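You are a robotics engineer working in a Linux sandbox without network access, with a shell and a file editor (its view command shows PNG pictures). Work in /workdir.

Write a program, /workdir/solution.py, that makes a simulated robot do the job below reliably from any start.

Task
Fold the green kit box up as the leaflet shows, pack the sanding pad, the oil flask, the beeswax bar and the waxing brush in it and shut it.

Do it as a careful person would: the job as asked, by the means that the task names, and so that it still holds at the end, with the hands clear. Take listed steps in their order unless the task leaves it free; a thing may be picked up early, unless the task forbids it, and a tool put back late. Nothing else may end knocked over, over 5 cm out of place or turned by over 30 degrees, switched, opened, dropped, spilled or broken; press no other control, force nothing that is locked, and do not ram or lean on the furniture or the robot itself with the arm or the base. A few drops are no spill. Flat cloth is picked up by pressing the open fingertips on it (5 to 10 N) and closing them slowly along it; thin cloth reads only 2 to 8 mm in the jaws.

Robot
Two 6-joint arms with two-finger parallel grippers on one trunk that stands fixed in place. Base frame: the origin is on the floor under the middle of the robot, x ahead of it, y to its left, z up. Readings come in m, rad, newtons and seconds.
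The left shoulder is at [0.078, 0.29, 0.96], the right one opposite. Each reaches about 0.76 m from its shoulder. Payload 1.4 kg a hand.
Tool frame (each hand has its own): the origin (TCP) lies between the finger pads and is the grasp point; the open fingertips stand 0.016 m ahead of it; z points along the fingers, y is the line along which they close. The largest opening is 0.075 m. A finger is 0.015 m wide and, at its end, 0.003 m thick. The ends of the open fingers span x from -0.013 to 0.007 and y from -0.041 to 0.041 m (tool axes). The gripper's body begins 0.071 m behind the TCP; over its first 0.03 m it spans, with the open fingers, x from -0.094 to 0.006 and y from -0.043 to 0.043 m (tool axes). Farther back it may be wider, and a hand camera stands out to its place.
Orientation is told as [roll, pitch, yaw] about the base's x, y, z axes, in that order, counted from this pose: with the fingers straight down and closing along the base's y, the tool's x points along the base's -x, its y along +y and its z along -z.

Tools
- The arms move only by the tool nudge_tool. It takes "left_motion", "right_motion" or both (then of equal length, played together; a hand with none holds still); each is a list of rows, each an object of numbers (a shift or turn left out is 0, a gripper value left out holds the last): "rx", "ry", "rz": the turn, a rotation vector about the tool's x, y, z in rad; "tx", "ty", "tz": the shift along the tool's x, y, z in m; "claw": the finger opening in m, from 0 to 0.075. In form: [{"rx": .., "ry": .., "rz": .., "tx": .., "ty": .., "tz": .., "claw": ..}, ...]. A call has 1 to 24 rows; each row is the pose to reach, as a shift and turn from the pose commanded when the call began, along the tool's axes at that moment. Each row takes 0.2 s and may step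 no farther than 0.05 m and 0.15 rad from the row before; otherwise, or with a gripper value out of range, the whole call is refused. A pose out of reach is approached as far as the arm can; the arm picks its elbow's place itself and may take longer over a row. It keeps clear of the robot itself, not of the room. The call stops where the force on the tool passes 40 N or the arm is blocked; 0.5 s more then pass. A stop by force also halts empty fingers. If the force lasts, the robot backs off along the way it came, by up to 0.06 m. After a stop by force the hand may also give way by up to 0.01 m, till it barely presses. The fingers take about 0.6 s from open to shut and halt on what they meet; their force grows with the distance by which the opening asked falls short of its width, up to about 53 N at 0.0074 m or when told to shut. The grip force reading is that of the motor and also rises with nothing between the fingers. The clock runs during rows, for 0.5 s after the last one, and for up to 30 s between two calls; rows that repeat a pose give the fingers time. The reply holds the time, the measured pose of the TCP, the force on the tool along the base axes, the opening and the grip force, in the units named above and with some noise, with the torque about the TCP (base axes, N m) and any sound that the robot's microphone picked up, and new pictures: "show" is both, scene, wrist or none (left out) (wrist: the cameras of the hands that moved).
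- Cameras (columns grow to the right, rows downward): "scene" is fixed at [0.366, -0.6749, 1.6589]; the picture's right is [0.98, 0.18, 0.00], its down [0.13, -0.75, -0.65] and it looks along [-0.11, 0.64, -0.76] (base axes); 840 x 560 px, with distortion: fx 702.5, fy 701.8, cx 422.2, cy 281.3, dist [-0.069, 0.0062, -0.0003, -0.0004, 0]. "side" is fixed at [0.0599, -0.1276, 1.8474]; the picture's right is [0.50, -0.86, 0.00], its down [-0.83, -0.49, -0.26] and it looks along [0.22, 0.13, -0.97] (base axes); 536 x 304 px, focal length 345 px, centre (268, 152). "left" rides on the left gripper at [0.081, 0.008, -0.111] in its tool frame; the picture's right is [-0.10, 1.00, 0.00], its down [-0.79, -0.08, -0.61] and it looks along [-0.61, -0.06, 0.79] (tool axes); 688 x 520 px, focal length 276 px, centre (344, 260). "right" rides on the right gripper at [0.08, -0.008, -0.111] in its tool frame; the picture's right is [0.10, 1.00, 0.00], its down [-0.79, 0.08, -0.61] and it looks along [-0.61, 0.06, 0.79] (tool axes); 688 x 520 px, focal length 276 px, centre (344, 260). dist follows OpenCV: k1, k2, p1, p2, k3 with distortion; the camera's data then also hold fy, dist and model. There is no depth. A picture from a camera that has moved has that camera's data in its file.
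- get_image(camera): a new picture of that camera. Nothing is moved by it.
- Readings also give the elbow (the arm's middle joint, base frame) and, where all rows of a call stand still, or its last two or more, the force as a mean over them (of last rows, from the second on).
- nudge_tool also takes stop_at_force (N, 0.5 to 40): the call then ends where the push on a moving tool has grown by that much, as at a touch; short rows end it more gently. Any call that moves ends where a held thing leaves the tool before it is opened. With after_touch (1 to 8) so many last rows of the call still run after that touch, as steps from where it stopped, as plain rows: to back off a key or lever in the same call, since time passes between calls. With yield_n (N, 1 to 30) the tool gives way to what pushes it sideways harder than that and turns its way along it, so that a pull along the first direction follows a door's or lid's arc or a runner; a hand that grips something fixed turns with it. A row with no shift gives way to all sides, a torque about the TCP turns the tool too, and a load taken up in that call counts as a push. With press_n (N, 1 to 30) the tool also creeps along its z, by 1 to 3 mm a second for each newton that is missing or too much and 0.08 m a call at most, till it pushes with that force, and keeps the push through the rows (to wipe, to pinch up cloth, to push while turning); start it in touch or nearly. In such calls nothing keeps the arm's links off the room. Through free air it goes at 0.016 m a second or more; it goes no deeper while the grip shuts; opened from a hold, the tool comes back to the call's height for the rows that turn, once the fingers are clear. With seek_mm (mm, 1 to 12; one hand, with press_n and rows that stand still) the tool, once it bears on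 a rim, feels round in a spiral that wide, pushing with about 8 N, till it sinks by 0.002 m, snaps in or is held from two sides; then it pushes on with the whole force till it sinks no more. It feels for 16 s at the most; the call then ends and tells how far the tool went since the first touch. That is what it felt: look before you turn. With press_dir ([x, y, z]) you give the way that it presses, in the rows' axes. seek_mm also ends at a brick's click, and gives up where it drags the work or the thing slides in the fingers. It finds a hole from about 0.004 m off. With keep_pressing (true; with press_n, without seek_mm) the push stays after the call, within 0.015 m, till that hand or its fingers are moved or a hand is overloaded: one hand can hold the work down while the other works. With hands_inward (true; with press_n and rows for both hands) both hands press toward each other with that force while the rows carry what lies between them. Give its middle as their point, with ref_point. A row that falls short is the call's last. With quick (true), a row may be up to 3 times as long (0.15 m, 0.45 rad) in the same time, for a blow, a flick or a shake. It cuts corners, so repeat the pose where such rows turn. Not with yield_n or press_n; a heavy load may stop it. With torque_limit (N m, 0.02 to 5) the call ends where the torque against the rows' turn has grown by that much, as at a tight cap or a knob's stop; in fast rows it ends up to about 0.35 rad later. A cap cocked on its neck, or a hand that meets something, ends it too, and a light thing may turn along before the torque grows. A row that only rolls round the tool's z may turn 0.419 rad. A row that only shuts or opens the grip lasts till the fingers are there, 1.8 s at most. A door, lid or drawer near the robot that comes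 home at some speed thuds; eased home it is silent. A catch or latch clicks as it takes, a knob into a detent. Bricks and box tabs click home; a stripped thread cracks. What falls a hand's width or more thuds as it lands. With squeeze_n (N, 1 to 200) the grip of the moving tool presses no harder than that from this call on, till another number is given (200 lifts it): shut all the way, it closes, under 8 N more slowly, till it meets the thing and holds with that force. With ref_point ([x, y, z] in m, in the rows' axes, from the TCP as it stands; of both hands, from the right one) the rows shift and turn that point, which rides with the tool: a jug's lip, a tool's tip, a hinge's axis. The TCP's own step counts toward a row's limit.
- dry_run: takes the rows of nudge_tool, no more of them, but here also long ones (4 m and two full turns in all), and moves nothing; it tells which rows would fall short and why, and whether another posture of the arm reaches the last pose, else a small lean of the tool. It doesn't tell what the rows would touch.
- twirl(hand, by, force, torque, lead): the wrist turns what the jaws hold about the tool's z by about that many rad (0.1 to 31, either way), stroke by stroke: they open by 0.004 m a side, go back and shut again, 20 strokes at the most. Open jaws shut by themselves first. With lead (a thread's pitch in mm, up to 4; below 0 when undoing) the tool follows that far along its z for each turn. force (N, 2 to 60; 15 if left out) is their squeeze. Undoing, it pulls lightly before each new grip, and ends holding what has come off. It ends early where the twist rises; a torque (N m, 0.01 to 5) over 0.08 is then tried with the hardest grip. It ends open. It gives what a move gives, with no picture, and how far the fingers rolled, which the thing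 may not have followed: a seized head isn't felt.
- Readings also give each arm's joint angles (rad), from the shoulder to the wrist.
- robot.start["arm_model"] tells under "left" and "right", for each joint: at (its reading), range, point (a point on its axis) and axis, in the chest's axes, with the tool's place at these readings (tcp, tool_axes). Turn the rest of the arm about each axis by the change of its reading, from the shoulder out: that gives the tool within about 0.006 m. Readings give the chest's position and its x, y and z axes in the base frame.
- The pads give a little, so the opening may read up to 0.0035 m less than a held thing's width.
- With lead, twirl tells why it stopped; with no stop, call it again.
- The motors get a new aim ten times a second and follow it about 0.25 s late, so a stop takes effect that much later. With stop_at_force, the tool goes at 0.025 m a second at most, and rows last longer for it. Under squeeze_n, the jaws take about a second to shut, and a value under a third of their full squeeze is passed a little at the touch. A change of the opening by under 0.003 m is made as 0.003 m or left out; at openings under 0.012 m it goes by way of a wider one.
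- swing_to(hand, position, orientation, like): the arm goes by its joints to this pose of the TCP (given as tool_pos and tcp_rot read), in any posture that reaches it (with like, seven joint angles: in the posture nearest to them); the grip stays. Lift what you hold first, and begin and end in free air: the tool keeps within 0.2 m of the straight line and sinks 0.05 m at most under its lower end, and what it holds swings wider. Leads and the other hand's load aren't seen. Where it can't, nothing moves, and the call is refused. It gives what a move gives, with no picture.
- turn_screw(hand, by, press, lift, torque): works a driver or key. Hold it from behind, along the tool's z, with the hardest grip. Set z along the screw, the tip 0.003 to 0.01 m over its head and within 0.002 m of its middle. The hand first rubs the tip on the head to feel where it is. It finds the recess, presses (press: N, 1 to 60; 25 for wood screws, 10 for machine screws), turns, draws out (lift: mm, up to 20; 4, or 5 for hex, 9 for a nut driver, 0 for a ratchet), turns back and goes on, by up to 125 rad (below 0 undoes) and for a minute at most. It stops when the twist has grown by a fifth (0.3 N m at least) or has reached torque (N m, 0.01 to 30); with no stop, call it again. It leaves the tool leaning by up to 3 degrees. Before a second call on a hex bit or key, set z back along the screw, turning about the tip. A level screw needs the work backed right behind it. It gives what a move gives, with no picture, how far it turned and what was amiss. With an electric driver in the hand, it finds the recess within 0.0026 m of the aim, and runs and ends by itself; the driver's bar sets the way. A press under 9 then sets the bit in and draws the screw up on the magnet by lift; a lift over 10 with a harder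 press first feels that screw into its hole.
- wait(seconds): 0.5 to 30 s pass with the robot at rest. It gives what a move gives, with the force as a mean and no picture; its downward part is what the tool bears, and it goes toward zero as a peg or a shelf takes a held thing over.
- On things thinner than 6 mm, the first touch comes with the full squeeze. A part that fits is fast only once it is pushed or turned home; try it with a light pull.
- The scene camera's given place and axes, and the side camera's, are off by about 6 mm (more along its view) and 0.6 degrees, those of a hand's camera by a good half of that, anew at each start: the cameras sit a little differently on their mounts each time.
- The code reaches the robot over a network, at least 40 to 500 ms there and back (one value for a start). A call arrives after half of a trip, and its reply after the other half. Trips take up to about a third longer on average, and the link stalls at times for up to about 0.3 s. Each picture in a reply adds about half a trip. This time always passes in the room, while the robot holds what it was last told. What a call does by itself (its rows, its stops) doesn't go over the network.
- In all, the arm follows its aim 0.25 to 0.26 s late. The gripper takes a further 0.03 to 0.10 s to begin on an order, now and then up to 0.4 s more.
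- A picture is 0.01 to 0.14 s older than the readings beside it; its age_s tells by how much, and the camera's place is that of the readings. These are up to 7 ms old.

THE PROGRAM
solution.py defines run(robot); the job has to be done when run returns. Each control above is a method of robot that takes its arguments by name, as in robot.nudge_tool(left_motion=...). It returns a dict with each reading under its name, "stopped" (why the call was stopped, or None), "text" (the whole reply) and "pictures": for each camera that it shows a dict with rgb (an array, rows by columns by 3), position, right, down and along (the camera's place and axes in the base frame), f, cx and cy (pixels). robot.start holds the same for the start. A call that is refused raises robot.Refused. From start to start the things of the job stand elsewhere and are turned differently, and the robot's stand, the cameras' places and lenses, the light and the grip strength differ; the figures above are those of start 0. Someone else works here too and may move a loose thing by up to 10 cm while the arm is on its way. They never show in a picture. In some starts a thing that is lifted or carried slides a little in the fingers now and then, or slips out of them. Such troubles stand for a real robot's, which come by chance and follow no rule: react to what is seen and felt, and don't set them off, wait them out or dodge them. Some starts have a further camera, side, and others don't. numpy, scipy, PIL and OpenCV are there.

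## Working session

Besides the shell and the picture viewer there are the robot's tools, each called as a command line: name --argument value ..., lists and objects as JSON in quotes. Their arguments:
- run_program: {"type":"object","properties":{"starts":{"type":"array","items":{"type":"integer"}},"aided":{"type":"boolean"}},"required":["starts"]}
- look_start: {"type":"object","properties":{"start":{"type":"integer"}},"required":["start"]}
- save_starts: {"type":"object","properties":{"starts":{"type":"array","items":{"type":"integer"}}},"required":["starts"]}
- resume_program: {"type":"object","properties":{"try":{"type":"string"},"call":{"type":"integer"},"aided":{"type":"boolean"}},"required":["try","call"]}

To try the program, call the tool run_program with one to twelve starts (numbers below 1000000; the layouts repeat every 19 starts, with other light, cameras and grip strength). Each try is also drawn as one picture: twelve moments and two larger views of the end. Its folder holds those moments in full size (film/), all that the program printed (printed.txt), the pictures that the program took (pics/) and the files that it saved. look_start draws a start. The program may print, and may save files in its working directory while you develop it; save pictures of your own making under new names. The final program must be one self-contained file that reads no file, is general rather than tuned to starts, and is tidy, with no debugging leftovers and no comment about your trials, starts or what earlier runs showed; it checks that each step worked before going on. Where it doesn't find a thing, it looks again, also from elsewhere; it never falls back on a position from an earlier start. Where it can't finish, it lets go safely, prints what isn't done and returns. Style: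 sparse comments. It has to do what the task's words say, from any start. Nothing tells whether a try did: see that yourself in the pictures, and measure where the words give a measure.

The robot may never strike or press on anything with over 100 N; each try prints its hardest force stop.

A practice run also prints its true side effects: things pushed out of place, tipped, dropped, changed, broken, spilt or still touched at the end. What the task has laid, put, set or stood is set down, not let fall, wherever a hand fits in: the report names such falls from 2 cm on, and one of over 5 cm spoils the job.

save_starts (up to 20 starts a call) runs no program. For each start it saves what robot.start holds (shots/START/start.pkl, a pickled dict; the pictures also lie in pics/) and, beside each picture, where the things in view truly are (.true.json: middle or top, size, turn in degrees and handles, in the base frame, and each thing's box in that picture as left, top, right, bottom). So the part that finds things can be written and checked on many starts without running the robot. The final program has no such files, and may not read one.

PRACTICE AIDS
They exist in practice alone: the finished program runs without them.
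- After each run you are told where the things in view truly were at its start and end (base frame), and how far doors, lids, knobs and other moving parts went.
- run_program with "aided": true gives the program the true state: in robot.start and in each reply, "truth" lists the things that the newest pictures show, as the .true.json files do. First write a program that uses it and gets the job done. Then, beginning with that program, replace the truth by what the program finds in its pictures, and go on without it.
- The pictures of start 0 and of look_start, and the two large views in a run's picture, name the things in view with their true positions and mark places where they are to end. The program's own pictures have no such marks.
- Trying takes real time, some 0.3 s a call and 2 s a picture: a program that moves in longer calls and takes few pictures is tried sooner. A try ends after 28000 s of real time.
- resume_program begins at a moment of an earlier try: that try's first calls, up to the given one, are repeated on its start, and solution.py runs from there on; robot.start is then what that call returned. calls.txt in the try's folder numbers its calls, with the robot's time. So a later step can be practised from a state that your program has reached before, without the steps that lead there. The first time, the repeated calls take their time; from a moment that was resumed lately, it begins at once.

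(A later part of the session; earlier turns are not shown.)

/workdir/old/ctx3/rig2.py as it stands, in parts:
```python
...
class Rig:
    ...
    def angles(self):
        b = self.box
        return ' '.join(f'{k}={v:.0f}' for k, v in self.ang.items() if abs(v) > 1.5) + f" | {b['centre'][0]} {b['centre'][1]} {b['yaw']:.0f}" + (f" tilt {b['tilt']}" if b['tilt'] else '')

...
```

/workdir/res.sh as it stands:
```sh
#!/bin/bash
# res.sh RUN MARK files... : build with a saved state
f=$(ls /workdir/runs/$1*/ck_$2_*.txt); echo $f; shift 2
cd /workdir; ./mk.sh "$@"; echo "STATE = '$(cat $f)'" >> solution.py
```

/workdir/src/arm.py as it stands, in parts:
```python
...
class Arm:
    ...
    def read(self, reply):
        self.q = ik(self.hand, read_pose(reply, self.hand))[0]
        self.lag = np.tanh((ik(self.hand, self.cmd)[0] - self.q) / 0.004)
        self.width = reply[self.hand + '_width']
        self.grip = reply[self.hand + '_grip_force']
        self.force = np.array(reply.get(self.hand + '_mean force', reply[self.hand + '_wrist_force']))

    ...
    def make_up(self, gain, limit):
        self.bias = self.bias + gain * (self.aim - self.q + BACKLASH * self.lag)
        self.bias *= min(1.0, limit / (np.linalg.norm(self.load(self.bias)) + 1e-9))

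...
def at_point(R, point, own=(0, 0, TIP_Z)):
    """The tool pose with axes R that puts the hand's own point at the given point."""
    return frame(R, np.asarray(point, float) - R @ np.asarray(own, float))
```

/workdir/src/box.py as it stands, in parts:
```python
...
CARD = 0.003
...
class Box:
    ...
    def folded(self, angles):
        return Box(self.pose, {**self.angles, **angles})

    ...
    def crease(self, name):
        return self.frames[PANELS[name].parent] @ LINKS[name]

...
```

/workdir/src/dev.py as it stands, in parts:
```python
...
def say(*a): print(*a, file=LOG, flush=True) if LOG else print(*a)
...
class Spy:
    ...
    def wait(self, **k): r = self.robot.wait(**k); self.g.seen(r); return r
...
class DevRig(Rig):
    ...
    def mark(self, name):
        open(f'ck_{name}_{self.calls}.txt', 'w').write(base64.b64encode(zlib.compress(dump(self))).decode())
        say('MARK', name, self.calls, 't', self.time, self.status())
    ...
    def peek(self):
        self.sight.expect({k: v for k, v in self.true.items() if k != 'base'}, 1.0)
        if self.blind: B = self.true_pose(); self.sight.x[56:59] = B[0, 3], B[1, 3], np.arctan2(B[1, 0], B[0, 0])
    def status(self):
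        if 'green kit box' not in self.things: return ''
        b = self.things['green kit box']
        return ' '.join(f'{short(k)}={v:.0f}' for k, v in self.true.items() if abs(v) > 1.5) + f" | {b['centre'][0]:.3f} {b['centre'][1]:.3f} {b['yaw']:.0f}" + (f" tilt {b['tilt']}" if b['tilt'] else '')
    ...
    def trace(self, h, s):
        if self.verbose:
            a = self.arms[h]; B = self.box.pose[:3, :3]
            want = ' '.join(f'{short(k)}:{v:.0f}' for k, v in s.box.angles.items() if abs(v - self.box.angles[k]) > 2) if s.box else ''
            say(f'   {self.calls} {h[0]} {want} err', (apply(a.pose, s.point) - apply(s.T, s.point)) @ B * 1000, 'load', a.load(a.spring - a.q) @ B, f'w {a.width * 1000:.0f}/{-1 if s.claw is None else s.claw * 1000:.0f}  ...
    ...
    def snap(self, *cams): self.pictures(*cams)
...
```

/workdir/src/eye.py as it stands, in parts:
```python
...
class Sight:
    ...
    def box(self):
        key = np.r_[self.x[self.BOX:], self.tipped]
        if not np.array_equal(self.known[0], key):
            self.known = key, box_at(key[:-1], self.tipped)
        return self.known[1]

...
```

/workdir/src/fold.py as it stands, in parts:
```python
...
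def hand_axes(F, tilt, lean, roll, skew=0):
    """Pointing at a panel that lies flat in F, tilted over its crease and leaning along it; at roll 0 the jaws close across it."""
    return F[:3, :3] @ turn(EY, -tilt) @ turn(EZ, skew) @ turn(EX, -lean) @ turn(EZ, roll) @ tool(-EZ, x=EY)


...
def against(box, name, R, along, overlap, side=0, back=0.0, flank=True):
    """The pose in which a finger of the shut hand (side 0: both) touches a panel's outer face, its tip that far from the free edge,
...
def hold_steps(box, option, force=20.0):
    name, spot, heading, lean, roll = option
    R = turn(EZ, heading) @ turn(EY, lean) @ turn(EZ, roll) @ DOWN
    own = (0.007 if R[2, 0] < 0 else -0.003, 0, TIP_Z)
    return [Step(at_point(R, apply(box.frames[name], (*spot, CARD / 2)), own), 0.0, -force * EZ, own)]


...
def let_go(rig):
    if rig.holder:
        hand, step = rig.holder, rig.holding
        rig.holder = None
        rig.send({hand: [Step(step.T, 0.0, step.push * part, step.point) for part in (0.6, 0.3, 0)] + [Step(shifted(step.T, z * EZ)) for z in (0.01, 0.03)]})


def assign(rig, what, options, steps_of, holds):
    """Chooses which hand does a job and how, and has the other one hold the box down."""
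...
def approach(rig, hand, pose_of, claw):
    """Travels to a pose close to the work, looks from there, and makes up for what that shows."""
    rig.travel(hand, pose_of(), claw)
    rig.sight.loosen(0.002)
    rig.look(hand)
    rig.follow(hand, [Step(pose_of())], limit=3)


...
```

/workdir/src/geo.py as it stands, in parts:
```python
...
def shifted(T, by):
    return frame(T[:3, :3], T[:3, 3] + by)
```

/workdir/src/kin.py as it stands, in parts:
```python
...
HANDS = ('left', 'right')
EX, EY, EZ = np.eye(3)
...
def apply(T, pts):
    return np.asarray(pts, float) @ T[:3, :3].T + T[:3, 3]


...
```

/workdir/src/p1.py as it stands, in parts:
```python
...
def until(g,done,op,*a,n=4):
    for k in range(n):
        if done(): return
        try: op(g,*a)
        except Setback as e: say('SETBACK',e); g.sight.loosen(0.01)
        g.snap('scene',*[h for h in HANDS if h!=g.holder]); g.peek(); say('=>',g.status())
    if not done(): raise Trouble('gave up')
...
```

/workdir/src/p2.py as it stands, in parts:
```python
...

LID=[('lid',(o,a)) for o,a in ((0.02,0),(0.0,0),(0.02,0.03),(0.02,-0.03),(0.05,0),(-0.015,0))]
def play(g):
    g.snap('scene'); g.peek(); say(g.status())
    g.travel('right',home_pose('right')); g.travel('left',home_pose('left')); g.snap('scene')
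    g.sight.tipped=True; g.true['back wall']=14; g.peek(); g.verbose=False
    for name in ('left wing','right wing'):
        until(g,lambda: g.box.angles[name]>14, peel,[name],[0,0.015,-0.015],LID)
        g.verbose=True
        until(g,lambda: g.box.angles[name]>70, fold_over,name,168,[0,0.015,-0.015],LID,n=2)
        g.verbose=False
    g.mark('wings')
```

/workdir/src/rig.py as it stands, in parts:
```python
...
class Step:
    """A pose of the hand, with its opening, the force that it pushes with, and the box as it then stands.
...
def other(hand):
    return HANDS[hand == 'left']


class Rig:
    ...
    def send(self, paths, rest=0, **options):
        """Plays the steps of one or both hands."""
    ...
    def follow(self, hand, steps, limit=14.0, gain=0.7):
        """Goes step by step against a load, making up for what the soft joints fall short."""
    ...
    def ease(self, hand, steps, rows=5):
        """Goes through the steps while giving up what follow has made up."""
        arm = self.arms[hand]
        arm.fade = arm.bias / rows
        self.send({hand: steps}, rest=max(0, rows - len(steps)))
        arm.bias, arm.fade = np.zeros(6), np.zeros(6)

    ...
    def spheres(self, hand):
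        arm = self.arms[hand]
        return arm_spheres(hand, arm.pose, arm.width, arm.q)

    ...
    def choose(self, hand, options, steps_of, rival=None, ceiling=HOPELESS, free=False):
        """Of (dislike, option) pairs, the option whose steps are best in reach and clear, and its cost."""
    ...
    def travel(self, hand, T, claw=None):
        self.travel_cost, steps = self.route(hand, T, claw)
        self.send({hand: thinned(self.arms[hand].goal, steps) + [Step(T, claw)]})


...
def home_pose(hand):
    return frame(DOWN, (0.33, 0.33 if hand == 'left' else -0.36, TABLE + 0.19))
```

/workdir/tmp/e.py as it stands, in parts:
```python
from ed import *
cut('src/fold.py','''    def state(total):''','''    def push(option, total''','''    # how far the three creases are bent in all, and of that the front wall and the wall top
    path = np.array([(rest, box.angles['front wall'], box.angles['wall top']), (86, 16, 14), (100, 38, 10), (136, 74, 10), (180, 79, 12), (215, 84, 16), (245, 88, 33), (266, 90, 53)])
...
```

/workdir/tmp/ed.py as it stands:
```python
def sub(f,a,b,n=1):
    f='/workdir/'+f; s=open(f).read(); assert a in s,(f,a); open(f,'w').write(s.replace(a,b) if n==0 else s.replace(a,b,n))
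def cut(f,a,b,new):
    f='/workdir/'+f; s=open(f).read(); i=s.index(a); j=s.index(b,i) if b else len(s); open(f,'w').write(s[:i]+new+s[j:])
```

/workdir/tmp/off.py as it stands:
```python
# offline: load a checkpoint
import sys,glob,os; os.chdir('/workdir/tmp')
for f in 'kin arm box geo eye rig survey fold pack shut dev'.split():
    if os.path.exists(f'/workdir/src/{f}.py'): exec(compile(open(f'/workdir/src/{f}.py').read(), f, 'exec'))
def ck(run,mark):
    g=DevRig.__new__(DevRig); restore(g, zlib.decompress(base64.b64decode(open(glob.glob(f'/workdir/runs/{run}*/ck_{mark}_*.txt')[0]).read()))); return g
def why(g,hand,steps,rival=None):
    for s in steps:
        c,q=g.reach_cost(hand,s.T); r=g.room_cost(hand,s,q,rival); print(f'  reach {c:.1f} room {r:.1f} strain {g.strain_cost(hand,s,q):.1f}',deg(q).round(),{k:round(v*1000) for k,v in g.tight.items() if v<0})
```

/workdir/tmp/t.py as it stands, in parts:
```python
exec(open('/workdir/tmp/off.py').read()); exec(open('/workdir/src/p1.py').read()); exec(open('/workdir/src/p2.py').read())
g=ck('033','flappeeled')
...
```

resume_program --try "034_start15" --call 430 --aided true

```text
start 15: the program ran to its end; ended at 805 s after 90 calls; force stops 0; side effects: care box back is still touched; picture: runs/035_start15/film.png
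truly, at the start (base frame, m): green kit box middle [0.437, 0.067, 0.741], turned 166.0 degrees; sanding pad middle [0.413, -0.312, 0.749], turned 79.0 degrees; green kit box inside top [0.437, 0.066, 0.743], turned 166.0 degrees; oil flask middle [0.683, -0.333, 0.749], turned 162.0 degrees; beeswax bar middle [0.541, -0.334, 0.749], turned 72.0 degrees; waxing brush middle [0.314, -0.339, 0.749], turned -85.0 degrees; green kit box right back ear middle [0.298, -0.001, 0.741], turned to 0.0 degrees (shut 90.0, open 0.0); green kit box right lid wing middle [0.285, -0.1, 0.741], turned to 0.0 degrees (shut 90.0, open 0.0); green kit box right side middle [0.322, 0.096, 0.741], turned to 0.0 degrees (shut 90.0, open 0.0); green kit box lid flap middle [0.368, -0.211, 0.741], turned to 0.0 degrees (shut 90.0, open 0.0); green kit box back wall middle [0.413, -0.031, 0.741], turned to -0.0 degrees (shut 90.0, open 0.0); green kit box lid middle [0.39, -0.123, 0.741], turned to -0.0 degrees (shut 90.0, open 0.0); green kit box right front ear middle [0.347, 0.193, 0.741], turned to -0.0 degrees (shut 90.0, open 0.0); green kit box left lid wing middle [0.493, -0.152, 0.741], turned to 0.0 degrees (shut 90.0, open 0.0); green kit box left back ear middle [0.527, -0.058, 0.741], turned to 0.0 degrees (shut 90.0, open 0.0); green kit box front wall middle [0.461, 0.165, 0.741], turned to -0.0 degrees (shut 90.0, open 0.0)
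truly, at the end (base frame, m): green kit box middle [0.445, 0.062, 0.763], turned 166.0 degrees; sanding pad middle [0.413, -0.312, 0.749], turned 79.0 degrees; green kit box inside top [0.444, 0.059, 0.764], turned 166.0 degrees; oil flask middle [0.683, -0.333, 0.749], turned 162.0 degrees; beeswax bar middle [0.541, -0.334, 0.749], turned 72.0 degrees; waxing brush middle [0.314, -0.339, 0.749], turned -85.0 degrees; green kit box back wall middle [0.422, -0.033, 0.741], turned to 17.3 degrees (shut 90.0, open 0.0); green kit box right lid wing middle [0.314, -0.109, 0.762], turned to 90.9 degrees (shut 90.0, open 0.0); green kit box right back ear middle [0.365, 0.002, 0.768], turned to 87.3 degrees (shut 90.0, open 0.0); green kit box left back ear middle [0.487, -0.028, 0.768], turned to 87.2 degrees (shut 90.0, open 0.0); green kit box lid middle [0.399, -0.126, 0.741], turned to 0.0 degrees (shut 90.0, open 0.0); green kit box lid flap middle [0.378, -0.213, 0.748], turned to 17.9 degrees (shut 90.0, open 0.0); green kit box left lid wing middle [0.483, -0.15, 0.762], turned to 90.8 degrees (shut 90.0, open 0.0); green kit box right side middle [0.353, 0.075, 0.789], turned to 88.9 degrees (shut 90.0, open 0.0); green kit box left side middle [0.532, 0.032, 0.789], turned to 88.9 degrees (shut 90.0, open 0.0); green kit box inner wall middle [0.458, 0.116, 0.81], turned to 95.0 degrees (shut 90.0, open 0.0)
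truly, parts that move: green kit box right back ear turns from 90 (shut) to 0 (open) degrees: 0 at the start, 0 to 89.6 on the way, 87.3 at the end; green kit box right lid wing turns from 90 (shut) to 0 (open) degrees: 0 at the start, 0 to 165.8 on the way, 90.9 at the end; green kit box right side turns from 90 (shut) to 0 (open) degrees: 0 at the start, 0 to 89 on the way, 88.9 at the end; green kit box lid flap turns from 90 (shut) to 0 (open) degrees: 0 at the start, 0 to 25.3 on the way, 17.9 at the end; green kit box back wall turns from 90 (shut) to 0 (open) degrees: -0 at the start, -0 to 89.4 on the way, 17.3 at the end; green kit box lid turns from 90 (shut) to 0 (open) degrees: -0 at the start, -1.5 to 14.4 on the way, 0 at the end; green kit box right front ear turns from 90 (shut) to 0 (open) degrees: -0 at the start, -0 to 89.6 on the way, 89.6 at the end; green kit box left lid wing turns from 90 (shut) to 0 (open) degrees: 0 at the start, 0 to 167.6 on the way, 90.8 at the end
```

```bash
cd /workdir && cat > lg.sh <<'E'
#!/bin/bash
cat /workdir/runs/$1*/log.txt | sed -E 's/fw=(89|9.) wt=8. iw=9. //g; s/[lr]s=(89|90) [lr]fe=(89|90) //g; s/[lr]be=8[6-9] //g' | cut -c1-${2:-220}
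E
chmod +x lg.sh; ./lg.sh 035
```

```text
bw=21 fl=18 | 0.445 0.066 166
   holder left tip err [-7.1  3.4 -3.1] load [  0.7   0.3 -19.6] F [-4.8  3.1 25.1]
r lift the left wing ((0, 0, 180, 0, 50), ('lid', (-0.015, 0), 116, 28, 270)) cost 2.1 reach 0.0 {'arm': -1}
  438 look right 0.93 [-1.3 -1.7 -1.9] bw=14 fl=18 | 0.443 0.064 166  TRUE bw=17 fl=18 | 0.444 0.063 166 tilt 17
=> bw=17 fl=18 ls=89 lw=16 lfe=90 | 0.444 0.063 166 tilt 17
   holder left tip err [-6.9  3.4 -3. ] load [  0.7   0.2 -20.4] F [-4.6  3.9 24.8]
r fold the left wing ((0, -5, -15, 180), None) cost -2.2 reach 0.0 {}
  453 look right 0.91 [-0.6  0.1 -1. ] bw=17 fl=18 ls=89 lw=17 lfe=90 | 0.444 0.063 166  TRUE bw=17 fl=18 ls=89 lw=16 lfe=90 | 0.444 0.063 166 tilt 17
   454 r  err [-4.6 -8.1  0.6] load [-0.4  1.6  0.8] w 0/-1 g 44 bw=17 fl=18 ls=89 lw=16 lfe=90 | 0.444 0.063 166 tilt 17
   455 r  err [ 3.  -0.8  2.7] load [-1.1  1.4  0.7] w 0/-1 g 44 bw=17 fl=18 ls=89 lw=16 lfe=90 | 0.444 0.063 166 tilt 17
   456 r  err [1.  0.3 2.1] load [-1.3  1.2  0.8] w 0/-1 g 44 bw=17 fl=18 ls=89 lw=16 lfe=90 | 0.444 0.063 166 tilt 17
   457 r  err [ 3.7 -3.1 -2.1] load [-1.6  1.5  1.7] w 0/0 g 44 bw=17 fl=18 ls=89 lw=15 lfe=90 | 0.444 0.063 166 tilt 17
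   458 r lw:25 err [ 1.2 -3.3 -1.7] load [-3.4  1.7  2.3] w 0/0 g 44 bw=17 fl=18 ls=89 lw=23 lfe=90 | 0.444 0.063 166 tilt 17
   459 r lw:34 err [ 1.  -3.6 -2.8] load [-5.2  1.9  2.6] w 0/0 g 44 bw=17 fl=18 ls=89 lw=30 lfe=90 | 0.444 0.063 166 tilt 17
   460 r lw:43 err [ 0.  -2.8 -1.8] load [-6.7  1.8  2.3] w 0/0 g 44 bw=17 fl=18 ls=89 lw=39 lfe=90 | 0.444 0.063 166 tilt 17
   461 r lw:52 err [-0.6 -3.1 -2.4] load [-7.4  1.7  2.6] w 0/0 g 44 bw=17 fl=18 ls=89 lw=46 lfe=90 | 0.444 0.063 166 tilt 17
   462 r lw:61 err [ 0.4 -4.1 -2.7] load [-7.   1.9  1.5] w 0/0 g 43 bw=17 fl=18 ls=89 lw=55 lfe=90 | 0.444 0.063 166 tilt 17
   463 r lw:70 err [-5.  -2.6  1.4] load [-6.6  1.6  0.4] w 0/0 g 44 bw=17 fl=18 ls=89 lw=71 lfe=90 | 0.444 0.063 166 tilt 17
   464 r lw:79 err [-4.8 -2.5  3.2] load [-5.6  1.8 -0.7] w 0/0 g 44 bw=17 fl=18 ls=89 lw=80 lfe=90 | 0.444 0.063 166 tilt 17
   465 r lw:88 err [-23.4  -2.7  -2.2] load [-5.1  1.4  0.3] w 0/0 g 43 bw=17 fl=18 ls=89 lw=122 lfe=90 | 0.444 0.063 166 tilt 17
   466 r lw:97 err [-17.9  -2.9  -2.6] load [-3.4  1.5 -1. ] w 0/0 g 44 bw=17 fl=18 ls=89 lw=125 lfe=90 | 0.444 0.063 166 tilt 17
   467 r lw:106 err [-11.5  -2.   -3.4] load [-2.6  1.2 -1. ] w 0/0 g 44 bw=17 fl=18 ls=89 lw=123 lfe=90 | 0.444 0.063 166 tilt 17
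   468 r lw:114 err [-6.1 -1.3 -3.4] load [-2.5  1.2 -0.9] w 0/0 g 44 bw=17 fl=18 ls=89 lw=122 lfe=90 | 0.445 0.063 166 tilt 17
   469 r lw:123 err [-1.3 -0.6 -3.1] load [-2.7  1.1 -1.1] w 0/0 g 44 bw=17 fl=18 ls=89 lw=122 lfe=90 | 0.445 0.063 166 tilt 17
   470 r lw:132 err [ 2.5 -0.3 -2.7] load [-2.9  1.  -1.6] w 0/0 g 43 bw=17 fl=18 ls=89 lw=123 lfe=90 | 0.445 0.063 166 tilt 17
   471 r lw:141 err [ 6.3  0.3 -1.7] load [-3.6  0.6 -1.6] w 0/0 g 44 bw=17 fl=18 ls=89 lw=125 lfe=90 | 0.445 0.063 166 tilt 17
   472 r lw:150 err [ 5.9  0.4 -2.3] load [-3.6  0.3 -2.1] w 0/0 g 43 bw=17 fl=18 ls=89 lw=137 lfe=90 | 0.445 0.063 166 tilt 17
   473 r lw:159 err [ 5.   0.1 -3.3] load [-3.1  0.1 -2.4] w 0/0 g 44 bw=17 fl=18 ls=89 lw=152 lfe=90 | 0.445 0.063 166 tilt 17
   474 r lw:168 err [ 4.8  0.2 -3.9] load [-2.3  0.1 -2.6] w 0/0 g 43 bw=17 fl=18 ls=89 lw=165 lfe=90 | 0.445 0.063 166 tilt 17
   475 r lw:168 err [ 4.8 -0.1 -4.2] load [-2.1  0.3 -2.2] w 0/0 g 44 bw=17 fl=18 ls=89 lw=168 lfe=90 | 0.445 0.063 166 tilt 17
=> bw=17 fl=18 ls=89 lw=91 lfe=90 | 0.445 0.063 166 tilt 17
   holder left tip err [-6.8  3.1 -3.1] load [  0.8   0.  -20.7] F [-3.5  3.3 24.3]
r lift the right wing ((0, 28, 0, 0, 50), None) cost -1.7 reach 0.0 {}
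  480 look right 0.93 [ 3.5 -1.9 -0.7] bw=17 fl=18 ls=89 lw=91 lfe=90 | 0.443 0.065 166  TRUE bw=17 fl=18 ls=89 lw=91 lfe=90 | 0.445 0.063 165 tilt 17
=> bw=17 fl=18 ls=89 lw=91 lfe=90 rs=89 rw=19 rfe=90 | 0.444 0.062 166 tilt 17
   holder left tip err [-6.1  2.  -3.5] load [  0.6   0.4 -20.7] F [-3.3  2.8 23.7]
r fold the right wing ((0.015, 5, 15, 0), None) cost 0.8 reach 0.0 {'arm': -6}
  495 look right 0.83 [-2.2  1.9 -1.9] bw=17 fl=18 ls=89 lw=91 lfe=90 rs=89 rw=19 rfe=90 | 0.443 0.064 166  TRUE bw=17 fl=18 ls=89 lw=91 lfe=90 rs=89 rw=19 rfe=90 | 0.444 0.062 166 tilt 17
   496 r  err [-2.7 -6.6 -0.5] load [-0.3  1.7  0.7] w 0/-1 g 43 bw=17 fl=18 ls=89 lw=91 lfe=90 rs=89 rw=19 rfe=90 | 0.444 0.062 166 tilt 17
   497 r  err [-2.  -3.4 -0.4] load [-0.   1.9  1.2] w 0/-1 g 44 bw=17 fl=18 ls=89 lw=91 lfe=90 rs=89 rw=19 rfe=90 | 0.444 0.062 166 tilt 17
   498 r  err [-0.1 -0.8 -1.1] load [-0.   1.8  2. ] w 0/-1 g 44 bw=17 fl=18 ls=89 lw=91 lfe=90 rs=89 rw=19 rfe=90 | 0.444 0.062 166 tilt 17
   499 r  err [-0.6  0.8  0.5] load [0.2 1.7 0.7] w 0/0 g 44 bw=17 fl=18 ls=89 lw=91 lfe=90 rs=89 rw=19 rfe=90 | 0.444 0.062 166 tilt 17
   500 r rw:28 err [-0.6  1.6  2. ] load [ 0.8  1.5 -0.2] w 0/0 g 44 bw=17 li=2 fl=18 ls=89 lw=91 lfe=90 rs=89 rw=25 rfe=90 | 0.444 0.062 166 tilt 17
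   501 r rw:36 err [-2.8  1.9  1.1] load [ 1.6  1.6 -0.1] w 0/0 g 44 bw=17 li=4 fl=18 ls=89 lw=91 lfe=90 rs=89 rw=28 rfe=90 | 0.444 0.062 166 tilt 17
   502 r rw:45 err [-2.   3.   1.8] load [ 2.3  1.4 -0.3] w 0/0 g 44 bw=17 li=4 fl=18 ls=89 lw=91 lfe=90 rs=89 rw=35 rfe=90 | 0.444 0.062 166 tilt 17
   503 r rw:54 err [-4.1  3.3  1.1] load [3.  1.3 0.1] w 0/0 g 44 bw=17 li=4 fl=18 ls=89 lw=91 lfe=90 rs=89 rw=41 rfe=90 | 0.444 0.062 166 tilt 17
   504 r rw:63 err [-6.2  3.1  1. ] load [3.9 1.2 0.5] w 0/0 g 44 bw=17 li=4 fl=18 ls=89 lw=91 lfe=90 rs=89 rw=47 rfe=90 | 0.444 0.062 166 tilt 17
   505 r rw:71 err [-4.8  1.8  2.1] load [ 4.4  1.2 -0.4] w 0/0 g 44 bw=17 li=2 fl=18 ls=89 lw=91 lfe=90 rs=89 rw=59 rfe=90 | 0.444 0.062 166 tilt 17
   506 r rw:80 err [-3.4  1.1  3. ] load [ 4.8  1.5 -1.1] w 0/0 g 43 bw=17 fl=18 ls=89 lw=91 lfe=90 rs=89 rw=69 rfe=90 | 0.444 0.062 166 tilt 17
   507 r rw:89 err [15.4  2.2  5.8] load [ 4.4  1.7 -3.3] w 0/0 g 44 bw=17 fl=18 ls=89 lw=91 lfe=90 rs=89 rw=102 rfe=90 | 0.444 0.062 166 tilt 17
   508 r rw:98 err [10.9  2.1  5.4] load [ 3.8  1.3 -4. ] w 0/0 g 44 bw=17 fl=18 ls=89 lw=91 lfe=90 rs=89 rw=106 rfe=90 | 0.444 0.062 166 tilt 17
   509 r rw:107 err [6.  1.5 4.6] load [ 3.4  1.1 -3.1] w 0/0 g 44 bw=17 fl=18 ls=89 lw=91 lfe=90 rs=89 rw=108 rfe=90 | 0.444 0.062 166 tilt 17
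   510 r rw:115 err [3.  1.1 3.8] load [ 3.4  1.  -3.2] w 0/0 g 43 bw=17 fl=18 ls=89 lw=91 lfe=90 rs=89 rw=111 rfe=90 | 0.444 0.062 166 tilt 17
   511 r rw:124 err [3.6 0.7 3.1] load [ 3.3  0.8 -4. ] w 0/0 g 44 bw=17 fl=18 ls=89 lw=91 lfe=90 rs=89 rw=120 rfe=90 | 0.444 0.062 166 tilt 17
   512 r rw:133 err [1.8 1.  3.1] load [ 3.1  0.6 -4.1] w 0/0 g 44 bw=17 fl=18 ls=89 lw=91 lfe=90 rs=89 rw=125 rfe=90 | 0.444 0.062 166 tilt 17
   513 r rw:142 err [2.1 0.7 3. ] load [ 2.8  0.3 -4.9] w 0/0 g 43 bw=17 fl=18 ls=89 lw=91 lfe=90 rs=89 rw=133 rfe=90 | 0.444 0.062 166 tilt 17
   514 r rw:150 err [3.  0.3 2.2] load [ 2.2  0.1 -5.5] w 0/0 g 44 bw=17 fl=18 ls=89 lw=91 lfe=90 rs=89 rw=144 rfe=90 | 0.444 0.062 166 tilt 17
   515 r rw:159 err [3.4 0.3 0.9] load [ 1.3 -0.1 -5. ] w 0/0 g 44 bw=17 fl=18 ls=89 lw=91 lfe=90 rs=89 rw=154 rfe=90 | 0.444 0.062 166 tilt 17
   516 r rw:168 err [ 3.9 -0.1 -0.2] load [ 0.1 -0.2 -4.2] w 0/0 g 44 bw=17 fl=18 ls=89 lw=91 lfe=90 rs=89 rw=166 rfe=90 | 0.444 0.062 166 tilt 17
   517 r rw:168 err [ 3.9 -0.1 -0.1] load [ 0.1 -0.1 -3.8] w 0/0 g 44 bw=17 fl=18 ls=89 lw=91 lfe=90 rs=89 rw=166 rfe=90 | 0.444 0.062 166 tilt 17
=> bw=17 fl=18 ls=89 lw=91 lfe=90 rs=89 rw=91 rfe=90 | 0.445 0.062 166 tilt 17
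MARK wings 520 t 803.9 bw=17 fl=18 ls=89 lw=91 lfe=90 rs=89 rw=91 rfe=90 | 0.445 0.062 166 tilt 17
END 520 803.9 bw=17 fl=18 ls=89 lw=91 lfe=90 rs=89 rw=91 rfe=90 | 0.445 0.062 166 tilt 17
```

```bash
cd /workdir/tmp && python3 - <<'E'
from ed import *
sub('src/fold.py',"""    return [Step(at_point(R, apply(box.frames[name], (*spot, CARD / 2)), own), 0.0, -force * EZ, own)]""","""    return [Step(at_point(R, apply(box.frames[name], (*spot, 0)) + EZ * CARD / 2, own), 0.0, -force * EZ, own)]""")
open('/workdir/src/p2.py','w').write('''
LID=[('lid',(o,a)) for o,a in ((0.02,0),(0.0,0),(0.02,0.03),(0.02,-0.03),(0.05,0),(-0.015,0))]
RIM=[('wall top',(0.0035,a)) for a in (0,0.04,-0.04)]

def close_lid(rig, holds):
    rest = rig.box.angles['back wall']
    H = rig.box.crease('back wall')
    def state(total): return rig.box.folded({'back wall': min(total, 90), 'lid': max(0, total - 90)})
    def push(option, total, back=0.0):
        along, tilt, lean, roll, arm = option
        now = state(total)
        R = hand_axes(H, np.interp(total, (60, 120, 170), (-tilt, -40, -25)), lean, roll)
        overlap = np.interp(total, (60, 100), (0.02, 0.138 - arm))
        T, (out, _) = against(now, 'lid', R, along, overlap, back=back, flank=total < 65)
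        F = now.frames['lid']
        force = 0.23 / (out + 0.053 * (total < 90)) * np.clip((total - rest) / 40, 0, 1)
        return Step(T, 0.0, force * (F[:3, 2] + 0.3 * F[:3, 0] * -(total > 60) * (total < 150)), box=now)
    options = [((along / 0.04) ** 2 + ((tilt - 50) / 15) ** 2 + (lean / 25) ** 2 + ((0.1 - arm) / 0.03) ** 2 + (roll % 90 != 0) * 0.3, (along, tilt, lean, roll, arm))
               for along, tilt, lean, roll, arm in product((0, 0.04, -0.04), (50, 40), (0, 15, -15, 30, -30), range(0, 360, 45), (0.1, 0.08, 0.06))]
    hand, option = assign(rig, 'shut the lid', options, lambda o: [push(o, rest, 0.01)] + [push(o, a) for a in (45, 65, 90, 120, 150)], holds)
    approach(rig, hand, lambda: push(option, rest, 0.012).T, 0.0)
    for a, b in ((rest, 60), (60, 90), (90, 120), (120, 135), (135, 150)):
        rig.send({hand: [push(option, c) for c in np.linspace(a, b, int((b - a) / 6) + 1)[1:]]}); rig.trace(hand, push(option, b)); rig.arms[hand].make_up(0.6, 3)
    rig.snap('scene', *HANDS); rig.mark('half')
    let_go(rig)
    for b in range(154, 184, 4):
        rig.follow(hand, [push(option, b)], limit=4)
        if b in (162, 170): rig.snap('scene', other(hand))
    s = push(option, 180)
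    rig.ease(hand, [Step(s.T, 0.0, -15 * EZ)]); rig.trace(hand, s); rig.snap('scene', other(hand)); rig.mark('pressed')
    rig.send({hand: [Step(s.T, 0.0, -f * EZ) for f in (10, 5, 0)] + [Step(shifted(s.T, z * EZ)) for z in (0.01, 0.03, 0.06)]}); rig.trace(hand, s)
    rig.robot.wait(seconds=3); rig.snap('scene', *HANDS); say(rig.status())

def play(g):
    g.verbose=False
    until(g,lambda: g.box.angles['flap']>70, fold_over,'flap',168,[0,0.02,-0.02],LID,n=2)
    g.verbose=True
    g.travel('right',home_pose('right'))
    s=g.holding; let_go(g); g.sight.tipped=False; g.true['back wall']=21; g.travel('left',home_pose('left')); g.snap('scene'); g.peek(); g.mark('folded')
    close_lid(g,RIM)
''')
E
cd ..; ./res.sh 035_start15 wings p1 p2
```

```text
/workdir/runs/035_start15/ck_wings_520.txt
```

resume_program --try "035_start15" --call 520 --aided true

```text
start 15: the program crashed; ended at 844 s after 31 calls; force stops 0; side effects: none; picture: runs/036_start15/film.png
truly, at the start (base frame, m): green kit box middle [0.437, 0.067, 0.741], turned 166.0 degrees; sanding pad middle [0.413, -0.312, 0.749], turned 79.0 degrees; green kit box inside top [0.437, 0.066, 0.743], turned 166.0 degrees; oil flask middle [0.683, -0.333, 0.749], turned 162.0 degrees; beeswax bar middle [0.541, -0.334, 0.749], turned 72.0 degrees; waxing brush middle [0.314, -0.339, 0.749], turned -85.0 degrees; green kit box right back ear middle [0.298, -0.001, 0.741], turned to 0.0 degrees (shut 90.0, open 0.0); green kit box right lid wing middle [0.285, -0.1, 0.741], turned to 0.0 degrees (shut 90.0, open 0.0); green kit box right side middle [0.322, 0.096, 0.741], turned to 0.0 degrees (shut 90.0, open 0.0); green kit box lid flap middle [0.368, -0.211, 0.741],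 turned to 0.0 degrees (shut 90.0, open 0.0); green kit box back wall middle [0.413, -0.031, 0.741], turned to -0.0 degrees (shut 90.0, open 0.0); green kit box lid middle [0.39, -0.123, 0.741], turned to -0.0 degrees (shut 90.0, open 0.0); green kit box right front ear middle [0.347, 0.193, 0.741], turned to -0.0 degrees (shut 90.0, open 0.0); green kit box left lid wing middle [0.493, -0.152, 0.741], turned to 0.0 degrees (shut 90.0, open 0.0); green kit box left back ear middle [0.527, -0.058, 0.741], turned to 0.0 degrees (shut 90.0, open 0.0); green kit box front wall middle [0.461, 0.165, 0.741], turned to -0.0 degrees (shut 90.0, open 0.0)
truly, at the end (base frame, m): green kit box middle [0.446, 0.065, 0.741], turned 166.0 degrees; sanding pad middle [0.413, -0.312, 0.749], turned 79.0 degrees; green kit box inside top [0.445, 0.063, 0.743], turned 166.0 degrees; oil flask middle [0.683, -0.333, 0.749], turned 162.0 degrees; beeswax bar middle [0.541, -0.334, 0.749], turned 72.0 degrees; waxing brush middle [0.314, -0.339, 0.749], turned -85.0 degrees; duster middle [0.427, 0.421, 0.759], its own corners [[0.402, 0.458, 0.741], [0.387, 0.369, 0.741], [0.458, 0.407, 0.741], [0.523, 0.457, 0.748]], 21% lying open; green kit box lid flap middle [0.387, -0.174, 0.822], turned to 94.8 degrees (shut 90.0, open 0.0); green kit box right front ear middle [0.401, 0.149, 0.769], turned to 89.6 degrees (shut 90.0, open 0.0); green kit box wall top middle [0.462, 0.134, 0.795], turned to 84.1 degrees (shut 90.0, open 0.0); green kit box front wall middle [0.463, 0.137, 0.768], turned to 89.5 degrees (shut 90.0, open 0.0); green kit box inner wall middle [0.462, 0.13, 0.769], turned to 95.1 degrees (shut 90.0, open 0.0); green kit box right side middle [0.356, 0.087, 0.768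], turned to 88.9 degrees (shut 90.0, open 0.0); green kit box lid middle [0.401, -0.12, 0.78], turned to 0.0 degrees (shut 90.0, open 0.0); green kit box right lid wing middle [0.317, -0.096, 0.8], turned to 90.8 degrees (shut 90.0, open 0.0); green kit box left lid wing middle [0.486, -0.137, 0.8], turned to 90.7 degrees (shut 90.0, open 0.0)
truly, parts that move: green kit box right back ear turns from 90 (shut) to 0 (open) degrees: 0 at the start, 0 to 87.8 on the way, 87.3 at the end; green kit box right lid wing turns from 90 (shut) to 0 (open) degrees: 0 at the start, 0 to 165.8 on the way, 90.8 at the end; green kit box right side turns from 90 (shut) to 0 (open) degrees: 0 at the start, 0 to 89 on the way, 88.9 at the end; green kit box lid flap turns from 90 (shut) to 0 (open) degrees: 0 at the start, 0 to 171.8 on the way, 94.8 at the end; green kit box back wall turns from 90 (shut) to 0 (open) degrees: -0 at the start, -0 to 21.3 on the way, 18.5 at the end; green kit box lid turns from 90 (shut) to 0 (open) degrees: -0 at the start, -0 to 4.2 on the way, 0 at the end; green kit box right front ear turns from 90 (shut) to 0 (open) degrees: -0 at the start, -0 to 89.6 on the way, 89.6 at the end; green kit box left lid wing turns from 90 (shut) to 0 (open) degrees: 0 at the start, 0 to 167.6 on the way, 90.7 at the end
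Traceback (most recent call last):
  File "solution.py", line 1374, in run
    try: play(g)
         ~~~~^^^
  File "solution.py", line 1451, in play
    close_lid(g,RIM)
    ~~~~~~~~~^^^^^^^
  File "solution.py", line 1431, in close_lid
    hand, option = assign(rig, 'shut the lid', options, lambda o: [push(o, rest, 0.01)] + [push(o, a) for a in (45, 65, 90, 120, 150)], holds)
                   ~~~~~~^^^^^^^^^^^^^^^^^^^^^^^^^^^^^^^^^^^^^^^^^^^^^^^^^^^^^^^^^^^^^^^^^^^^^^^^^^^^^^^^^^^^^^^^^^^^^^^^^^^^^^^^^^^^^^^^^^^^^
  File "solution.py", line 1056, in assign
    option, cost = rig.choose(hand, options, steps_of, None, ceiling)
                   ~~~~~~~~~~^^^^^^^^^^^^^^^^^^^^^^^^^^^^^^^^^^^^^^^^
  File "solution.py", line 855, in choose
    cost = dislike + self.cost(hand, steps_of(option), rival, best - dislike, free)
                                     ~~~~~~~~^^^^^^^^
  File "solution.py", line 1431, in <lambda>
    hand, option = assign(rig, 'shut the lid', options, lambda o: [push(o, rest, 0.01)] + [push(o, a) for a in (45, 65, 90, 120, 150)], holds)
                                                                   ~~~~^^^^^^^^^^^^^^^
  File "solution.py", line 1428, in push
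    return Step(T, 0.0, force * (F[:3, 2] + 0.3 * F[:3, 0] * -(total > 60) * (total < 150)), box=now)
                                                             ^^^^^^^^^^^^^
TypeError: The numpy boolean negative, the `-` operator, is not supported, use the `~` operator or the logical_not function instead.
```

```bash
cd /workdir && sed -i 's#s/\[lr\]s=(89|90) \[lr\]fe=(89|90) //g#s/[lr]s=(89|90) //g; s/[lr]fe=(89|90) //g#' lg.sh; ./lg.sh 036
```

```text
   holder left tip err [-6.   1.7 -3.7] load [  0.6   0.5 -20.7] F [-2.2  3.7 24.5]
r fold the flap ((0, -15, 0, 180), None) cost -2.6 reach 0.0 {}
  522 look right 0.92 [-3.   1.6 -1.3] bw=17 fl=18 lw=91 rw=91 | 0.443 0.062 167  TRUE bw=17 fl=18 lw=91 rw=91 | 0.445 0.061 166 tilt 17
=> bw=17 fl=95 lw=91 rw=91 | 0.445 0.061 166 tilt 17
MARK folded 551 t 844.0 bw=18 fl=95 lw=91 rw=91 | 0.446 0.065 166
END 551 844.0 bw=18 fl=95 lw=91 rw=91 | 0.446 0.065 166
```

```bash
cd /workdir && sed -i 's/+ 0.3 \* F\[:3, 0\] \* -(total > 60)/- 0.3 * F[:3, 0] * (total > 60)/' src/p2.py && python3 - <<'E'
s=open('src/p2.py').read()
open('src/p2.py','w').write(s[:s.index('def play')]+'def play(g):\n    g.peek(); close_lid(g,RIM)\n')
E
cat > tmp/t.py <<'E'
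exec(open('/workdir/tmp/off.py').read()); exec(open('/workdir/src/p1.py').read()); exec(open('/workdir/src/p2.py').read())
g=ck('036','folded')
class Done(Exception): pass
def assign(rig,what,options,steps_of,holds):
    o,c=rig.choose('right',options,steps_of,rig.spheres('left'),1e5); print(what,o,c); why(rig,'right',steps_of(o),rig.spheres('left')); raise Done
try: close_lid(g,RIM)
except Done: pass
E
python3 tmp/t.py;  ./res.sh 036_start15 folded p1 p2
```

```text
shut the lid (0, 50, 0, 180, 0.1) 0.0
  reach 0.0 room 0.0 strain 0.0 [ -4.  37. 119.  14. -48.  16.] {}
  reach 0.0 room 0.0 strain 0.0 [  5.  26. 115.  20. -46.  28.] {}
  reach 0.0 room 0.0 strain 0.0 [ 12.  24. 109.  23. -43.  37.] {}
  reach 0.0 room 0.0 strain 0.0 [ 22.  30.  97.  25. -35.  46.] {}
  reach 0.0 room 0.0 strain 0.0 [ 28.  38.  84.  30. -28.  51.] {}
  reach 0.0 room 0.0 strain 0.0 [ 34.  51.  66.  41. -20.  53.] {}
/workdir/runs/036_start15/ck_folded_551.txt
```

resume_program --try "036_start15" --call 551 --aided true

```text
start 15: the program ran to its end; ended at 888 s after 34 calls; force stops 0; side effects: care box lid is still touched; picture: runs/037_start15/film.png
truly, at the start (base frame, m): green kit box middle [0.437, 0.067, 0.741], turned 166.0 degrees; sanding pad middle [0.413, -0.312, 0.749], turned 79.0 degrees; green kit box inside top [0.437, 0.066, 0.743], turned 166.0 degrees; oil flask middle [0.683, -0.333, 0.749], turned 162.0 degrees; beeswax bar middle [0.541, -0.334, 0.749], turned 72.0 degrees; waxing brush middle [0.314, -0.339, 0.749], turned -85.0 degrees; green kit box right back ear middle [0.298, -0.001, 0.741], turned to 0.0 degrees (shut 90.0, open 0.0); green kit box right lid wing middle [0.285, -0.1, 0.741], turned to 0.0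 degrees (shut 90.0, open 0.0); green kit box right side middle [0.322, 0.096, 0.741], turned to 0.0 degrees (shut 90.0, open 0.0); green kit box lid flap middle [0.368, -0.211, 0.741], turned to 0.0 degrees (shut 90.0, open 0.0); green kit box back wall middle [0.413, -0.031, 0.741], turned to -0.0 degrees (shut 90.0, open 0.0); green kit box lid middle [0.39, -0.123, 0.741], turned to -0.0 degrees (shut 90.0, open 0.0); green kit box right front ear middle [0.347, 0.193, 0.741], turned to -0.0 degrees (shut 90.0, open 0.0); green kit box left lid wing middle [0.493, -0.152, 0.741], turned to 0.0 degrees (shut 90.0, open 0.0); green kit box left back ear middle [0.527, -0.058, 0.741], turned to 0.0 degrees (shut 90.0, open 0.0); green kit box front wall middle [0.461, 0.165, 0.741], turned to -0.0 degrees (shut 90.0, open 0.0)
truly, at the end (base frame, m): green kit box middle [0.449, 0.084, 0.741], turned 176.0 degrees; sanding pad middle [0.413, -0.312, 0.749], turned 79.0 degrees; oil flask middle [0.683, -0.333, 0.749], turned 162.0 degrees; beeswax bar middle [0.541, -0.334, 0.749], turned 72.0 degrees; waxing brush middle [0.314, -0.339, 0.749], turned -85.0 degrees; green kit box lid flap middle [0.454, 0.145, 0.8], turned to 94.6 degrees (shut 90.0, open 0.0); green kit box wall top middle [0.454, 0.155, 0.795], turned to 87.2 degrees (shut 90.0, open 0.0); green kit box lid middle [0.448, 0.075, 0.808], turned to 81.8 degrees (shut 90.0, open 0.0); green kit box inner wall middle [0.454, 0.151, 0.769], turned to 92.0 degrees (shut 90.0, open 0.0); green kit box front wall middle [0.455, 0.159, 0.768], turned to 89.5 degrees (shut 90.0, open 0.0); green kit box right front ear middle [0.392, 0.16, 0.768], turned to 89.6 degrees (shut 90.0, open 0.0); green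 kit box right lid wing middle [0.362, 0.089, 0.789], turned to 90.8 degrees (shut 90.0, open 0.0); green kit box left lid wing middle [0.535, 0.076, 0.789], turned to 90.7 degrees (shut 90.0, open 0.0); green kit box back wall middle [0.443, 0.009, 0.768], turned to 86.7 degrees (shut 90.0, open 0.0); green kit box right side middle [0.358, 0.091, 0.768], turned to 89.6 degrees (shut 90.0, open 0.0); green kit box left side middle [0.54, 0.077, 0.768], turned to 89.6 degrees (shut 90.0, open 0.0)
truly, parts that move: green kit box right back ear turns from 90 (shut) to 0 (open) degrees: 0 at the start, 0 to 90 on the way, 89.4 at the end; green kit box right lid wing turns from 90 (shut) to 0 (open) degrees: 0 at the start, 0 to 90.9 on the way, 90.8 at the end; green kit box right side turns from 90 (shut) to 0 (open) degrees: 0 at the start, 0 to 89.6 on the way, 89.6 at the end; green kit box lid flap turns from 90 (shut) to 0 (open) degrees: 0 at the start, 0 to 171.8 on the way, 94.6 at the end; green kit box back wall turns from 90 (shut) to 0 (open) degrees: -0 at the start, -0 to 90.5 on the way, 86.7 at the end; green kit box lid turns from 90 (shut) to 0 (open) degrees: -0 at the start, -0 to 92.4 on the way, 81.8 at the end; green kit box right front ear turns from 90 (shut) to 0 (open) degrees: -0 at the start, -0 to 90.8 on the way, 89.6 at the end; green kit box left lid wing turns from 90 (shut) to 0 (open) degrees: 0 at the start, 0 to 90.8 on the way, 90.7 at the end
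```

```bash
cd /workdir && ./lg.sh 037
```

```text
   holder left tip err [-11.8   1.3  -7.7] load [  0.9   0.1 -19.5] F [-4.2  2.8 24.3]
r shut the lid ((0, 50, 0, 180, 0.1), ('wall top', (0.0035, 0), 158, 38, 180)) cost 0.1 reach 0.0 {}
  555 look right 0.62 [-2.   0.4 -0.5] bw=19 fl=95 lw=91 rw=91 | 0.444 0.065 167  TRUE bw=18 fl=95 lw=91 rw=91 rfe=91 | 0.446 0.065 166
   556 r  err [-3.5 -4.7  0.4] load [0.8 0.6 2.5] w 0/-1 g 44 bw=18 fl=95 lw=91 rw=91 rfe=91 | 0.446 0.065 166
   557 r bw:60 err [-2.5  5.1 -0.7] load [ 0.1 -1.6  4.4] w 0/0 g 44 bw=58 li=4 fl=95 lw=91 rw=91 rfe=91 | 0.446 0.065 166
   558 r bw:90 err [-4.8  3.2 -7.9] load [-0.1 -2.3  5.2] w 0/0 g 44 bw=86 li=7 fl=95 lw=91 rw=91 rfe=91 | 0.446 0.065 166
   559 r bw:90 li:30 err [ -1.5  -6.9 -12.6] load [-0.2 -0.4  4.2] w 0/0 g 44 bw=90 li=29 fl=95 lw=91 rw=91 rfe=91 | 0.446 0.065 166
   560 r bw:90 li:45 err [ -0.6 -10.7  -9.2] load [0.8 3.  2.2] w 0/0 g 44 bw=90 li=43 fl=110 lw=91 rw=91 | 0.446 0.065 166
   561 r bw:90 li:60 err [ -0.8 -18.1   2.3] load [ 1.7  8.5 -2.6] w 0/0 g 44 bw=90 li=51 fl=118 lw=91 rw=91 | 0.446 0.065 166
MARK half 564 t 865.5 bw=90 li=51 fl=118 lw=91 rw=91 | 0.446 0.065 166
   566 r bw:90 li:64 err [1.5 4.  1.3] load [ 0.4  2.3 -0.2] w 0/0 g 44 bw=90 li=57 fl=112 lw=91 rw=91 rbe=90 | 0.453 0.086 176
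   567 r bw:90 li:68 err [1.3 3.3 2.8] load [-0.1  1.1 -0.2] w 0/0 g 44 bw=90 li=60 fl=110 lw=91 rw=91 rbe=90 | 0.453 0.086 176
   568 r bw:90 li:72 err [1.4 1.6 7.6] load [-0.1  1.7 -2. ] w 0/0 g 44 bw=90 li=61 fl=109 lw=91 rw=91 rbe=90 | 0.453 0.086 176
   571 r bw:90 li:76 err [1.3 1.5 5.4] load [-0.2  1.7 -3.1] w 0/0 g 44 bw=89 li=68 fl=103 lw=91 lbe=90 rw=91 rbe=90 | 0.453 0.086 176
   572 r bw:90 li:80 err [ 1.5 -0.  -9. ] load [-0.7  0.1 -0.6] w 0/0 g 43 bw=88 li=86 fl=96 lw=91 rw=91 | 0.453 0.085 176
   575 r bw:90 li:84 err [ -2.8  -0.3 -11.7] load [-0.6 -0.9  2.4] w 0/0 g 43 bw=89 li=91 fl=95 lw=91 lbe=90 rw=91 | 0.450 0.084 176
   576 r bw:90 li:88 err [-2.4  0.  -6.2] load [-0.9 -1.4  2.6] w 0/0 g 44 bw=90 li=91 fl=95 lw=91 lbe=92 rw=91 | 0.450 0.084 176
   577 r bw:90 li:92 err [-2.  -0.7 -1.6] load [-0.6 -1.2  1.2] w 0/0 g 44 bw=90 li=92 fl=95 lw=91 lbe=92 rw=91 | 0.450 0.084 176
   578 r bw:90 li:90 err [-2.9 -2.1 -8.6] load [ -0.1  -1.2 -13.2] w 0/0 g 44 bw=90 li=92 fl=95 lw=91 lbe=92 rw=91 | 0.450 0.084 176
MARK pressed 580 t 879.9 bw=90 li=92 fl=95 lw=91 lbe=92 rw=91 | 0.450 0.084 176
   581 r bw:90 li:90 err [-6.3 -1.5 47.9] load [ 0.3 -1.1  3.2] w 0/0 g 44 bw=87 li=82 fl=95 lw=91 lbe=92 rw=91 | 0.449 0.084 176
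bw=87 li=82 fl=95 lw=91 lbe=92 rw=91 | 0.449 0.084 176
END 585 886.6 bw=87 li=82 fl=95 lw=91 lbe=92 rw=91 | 0.449 0.084 176
```

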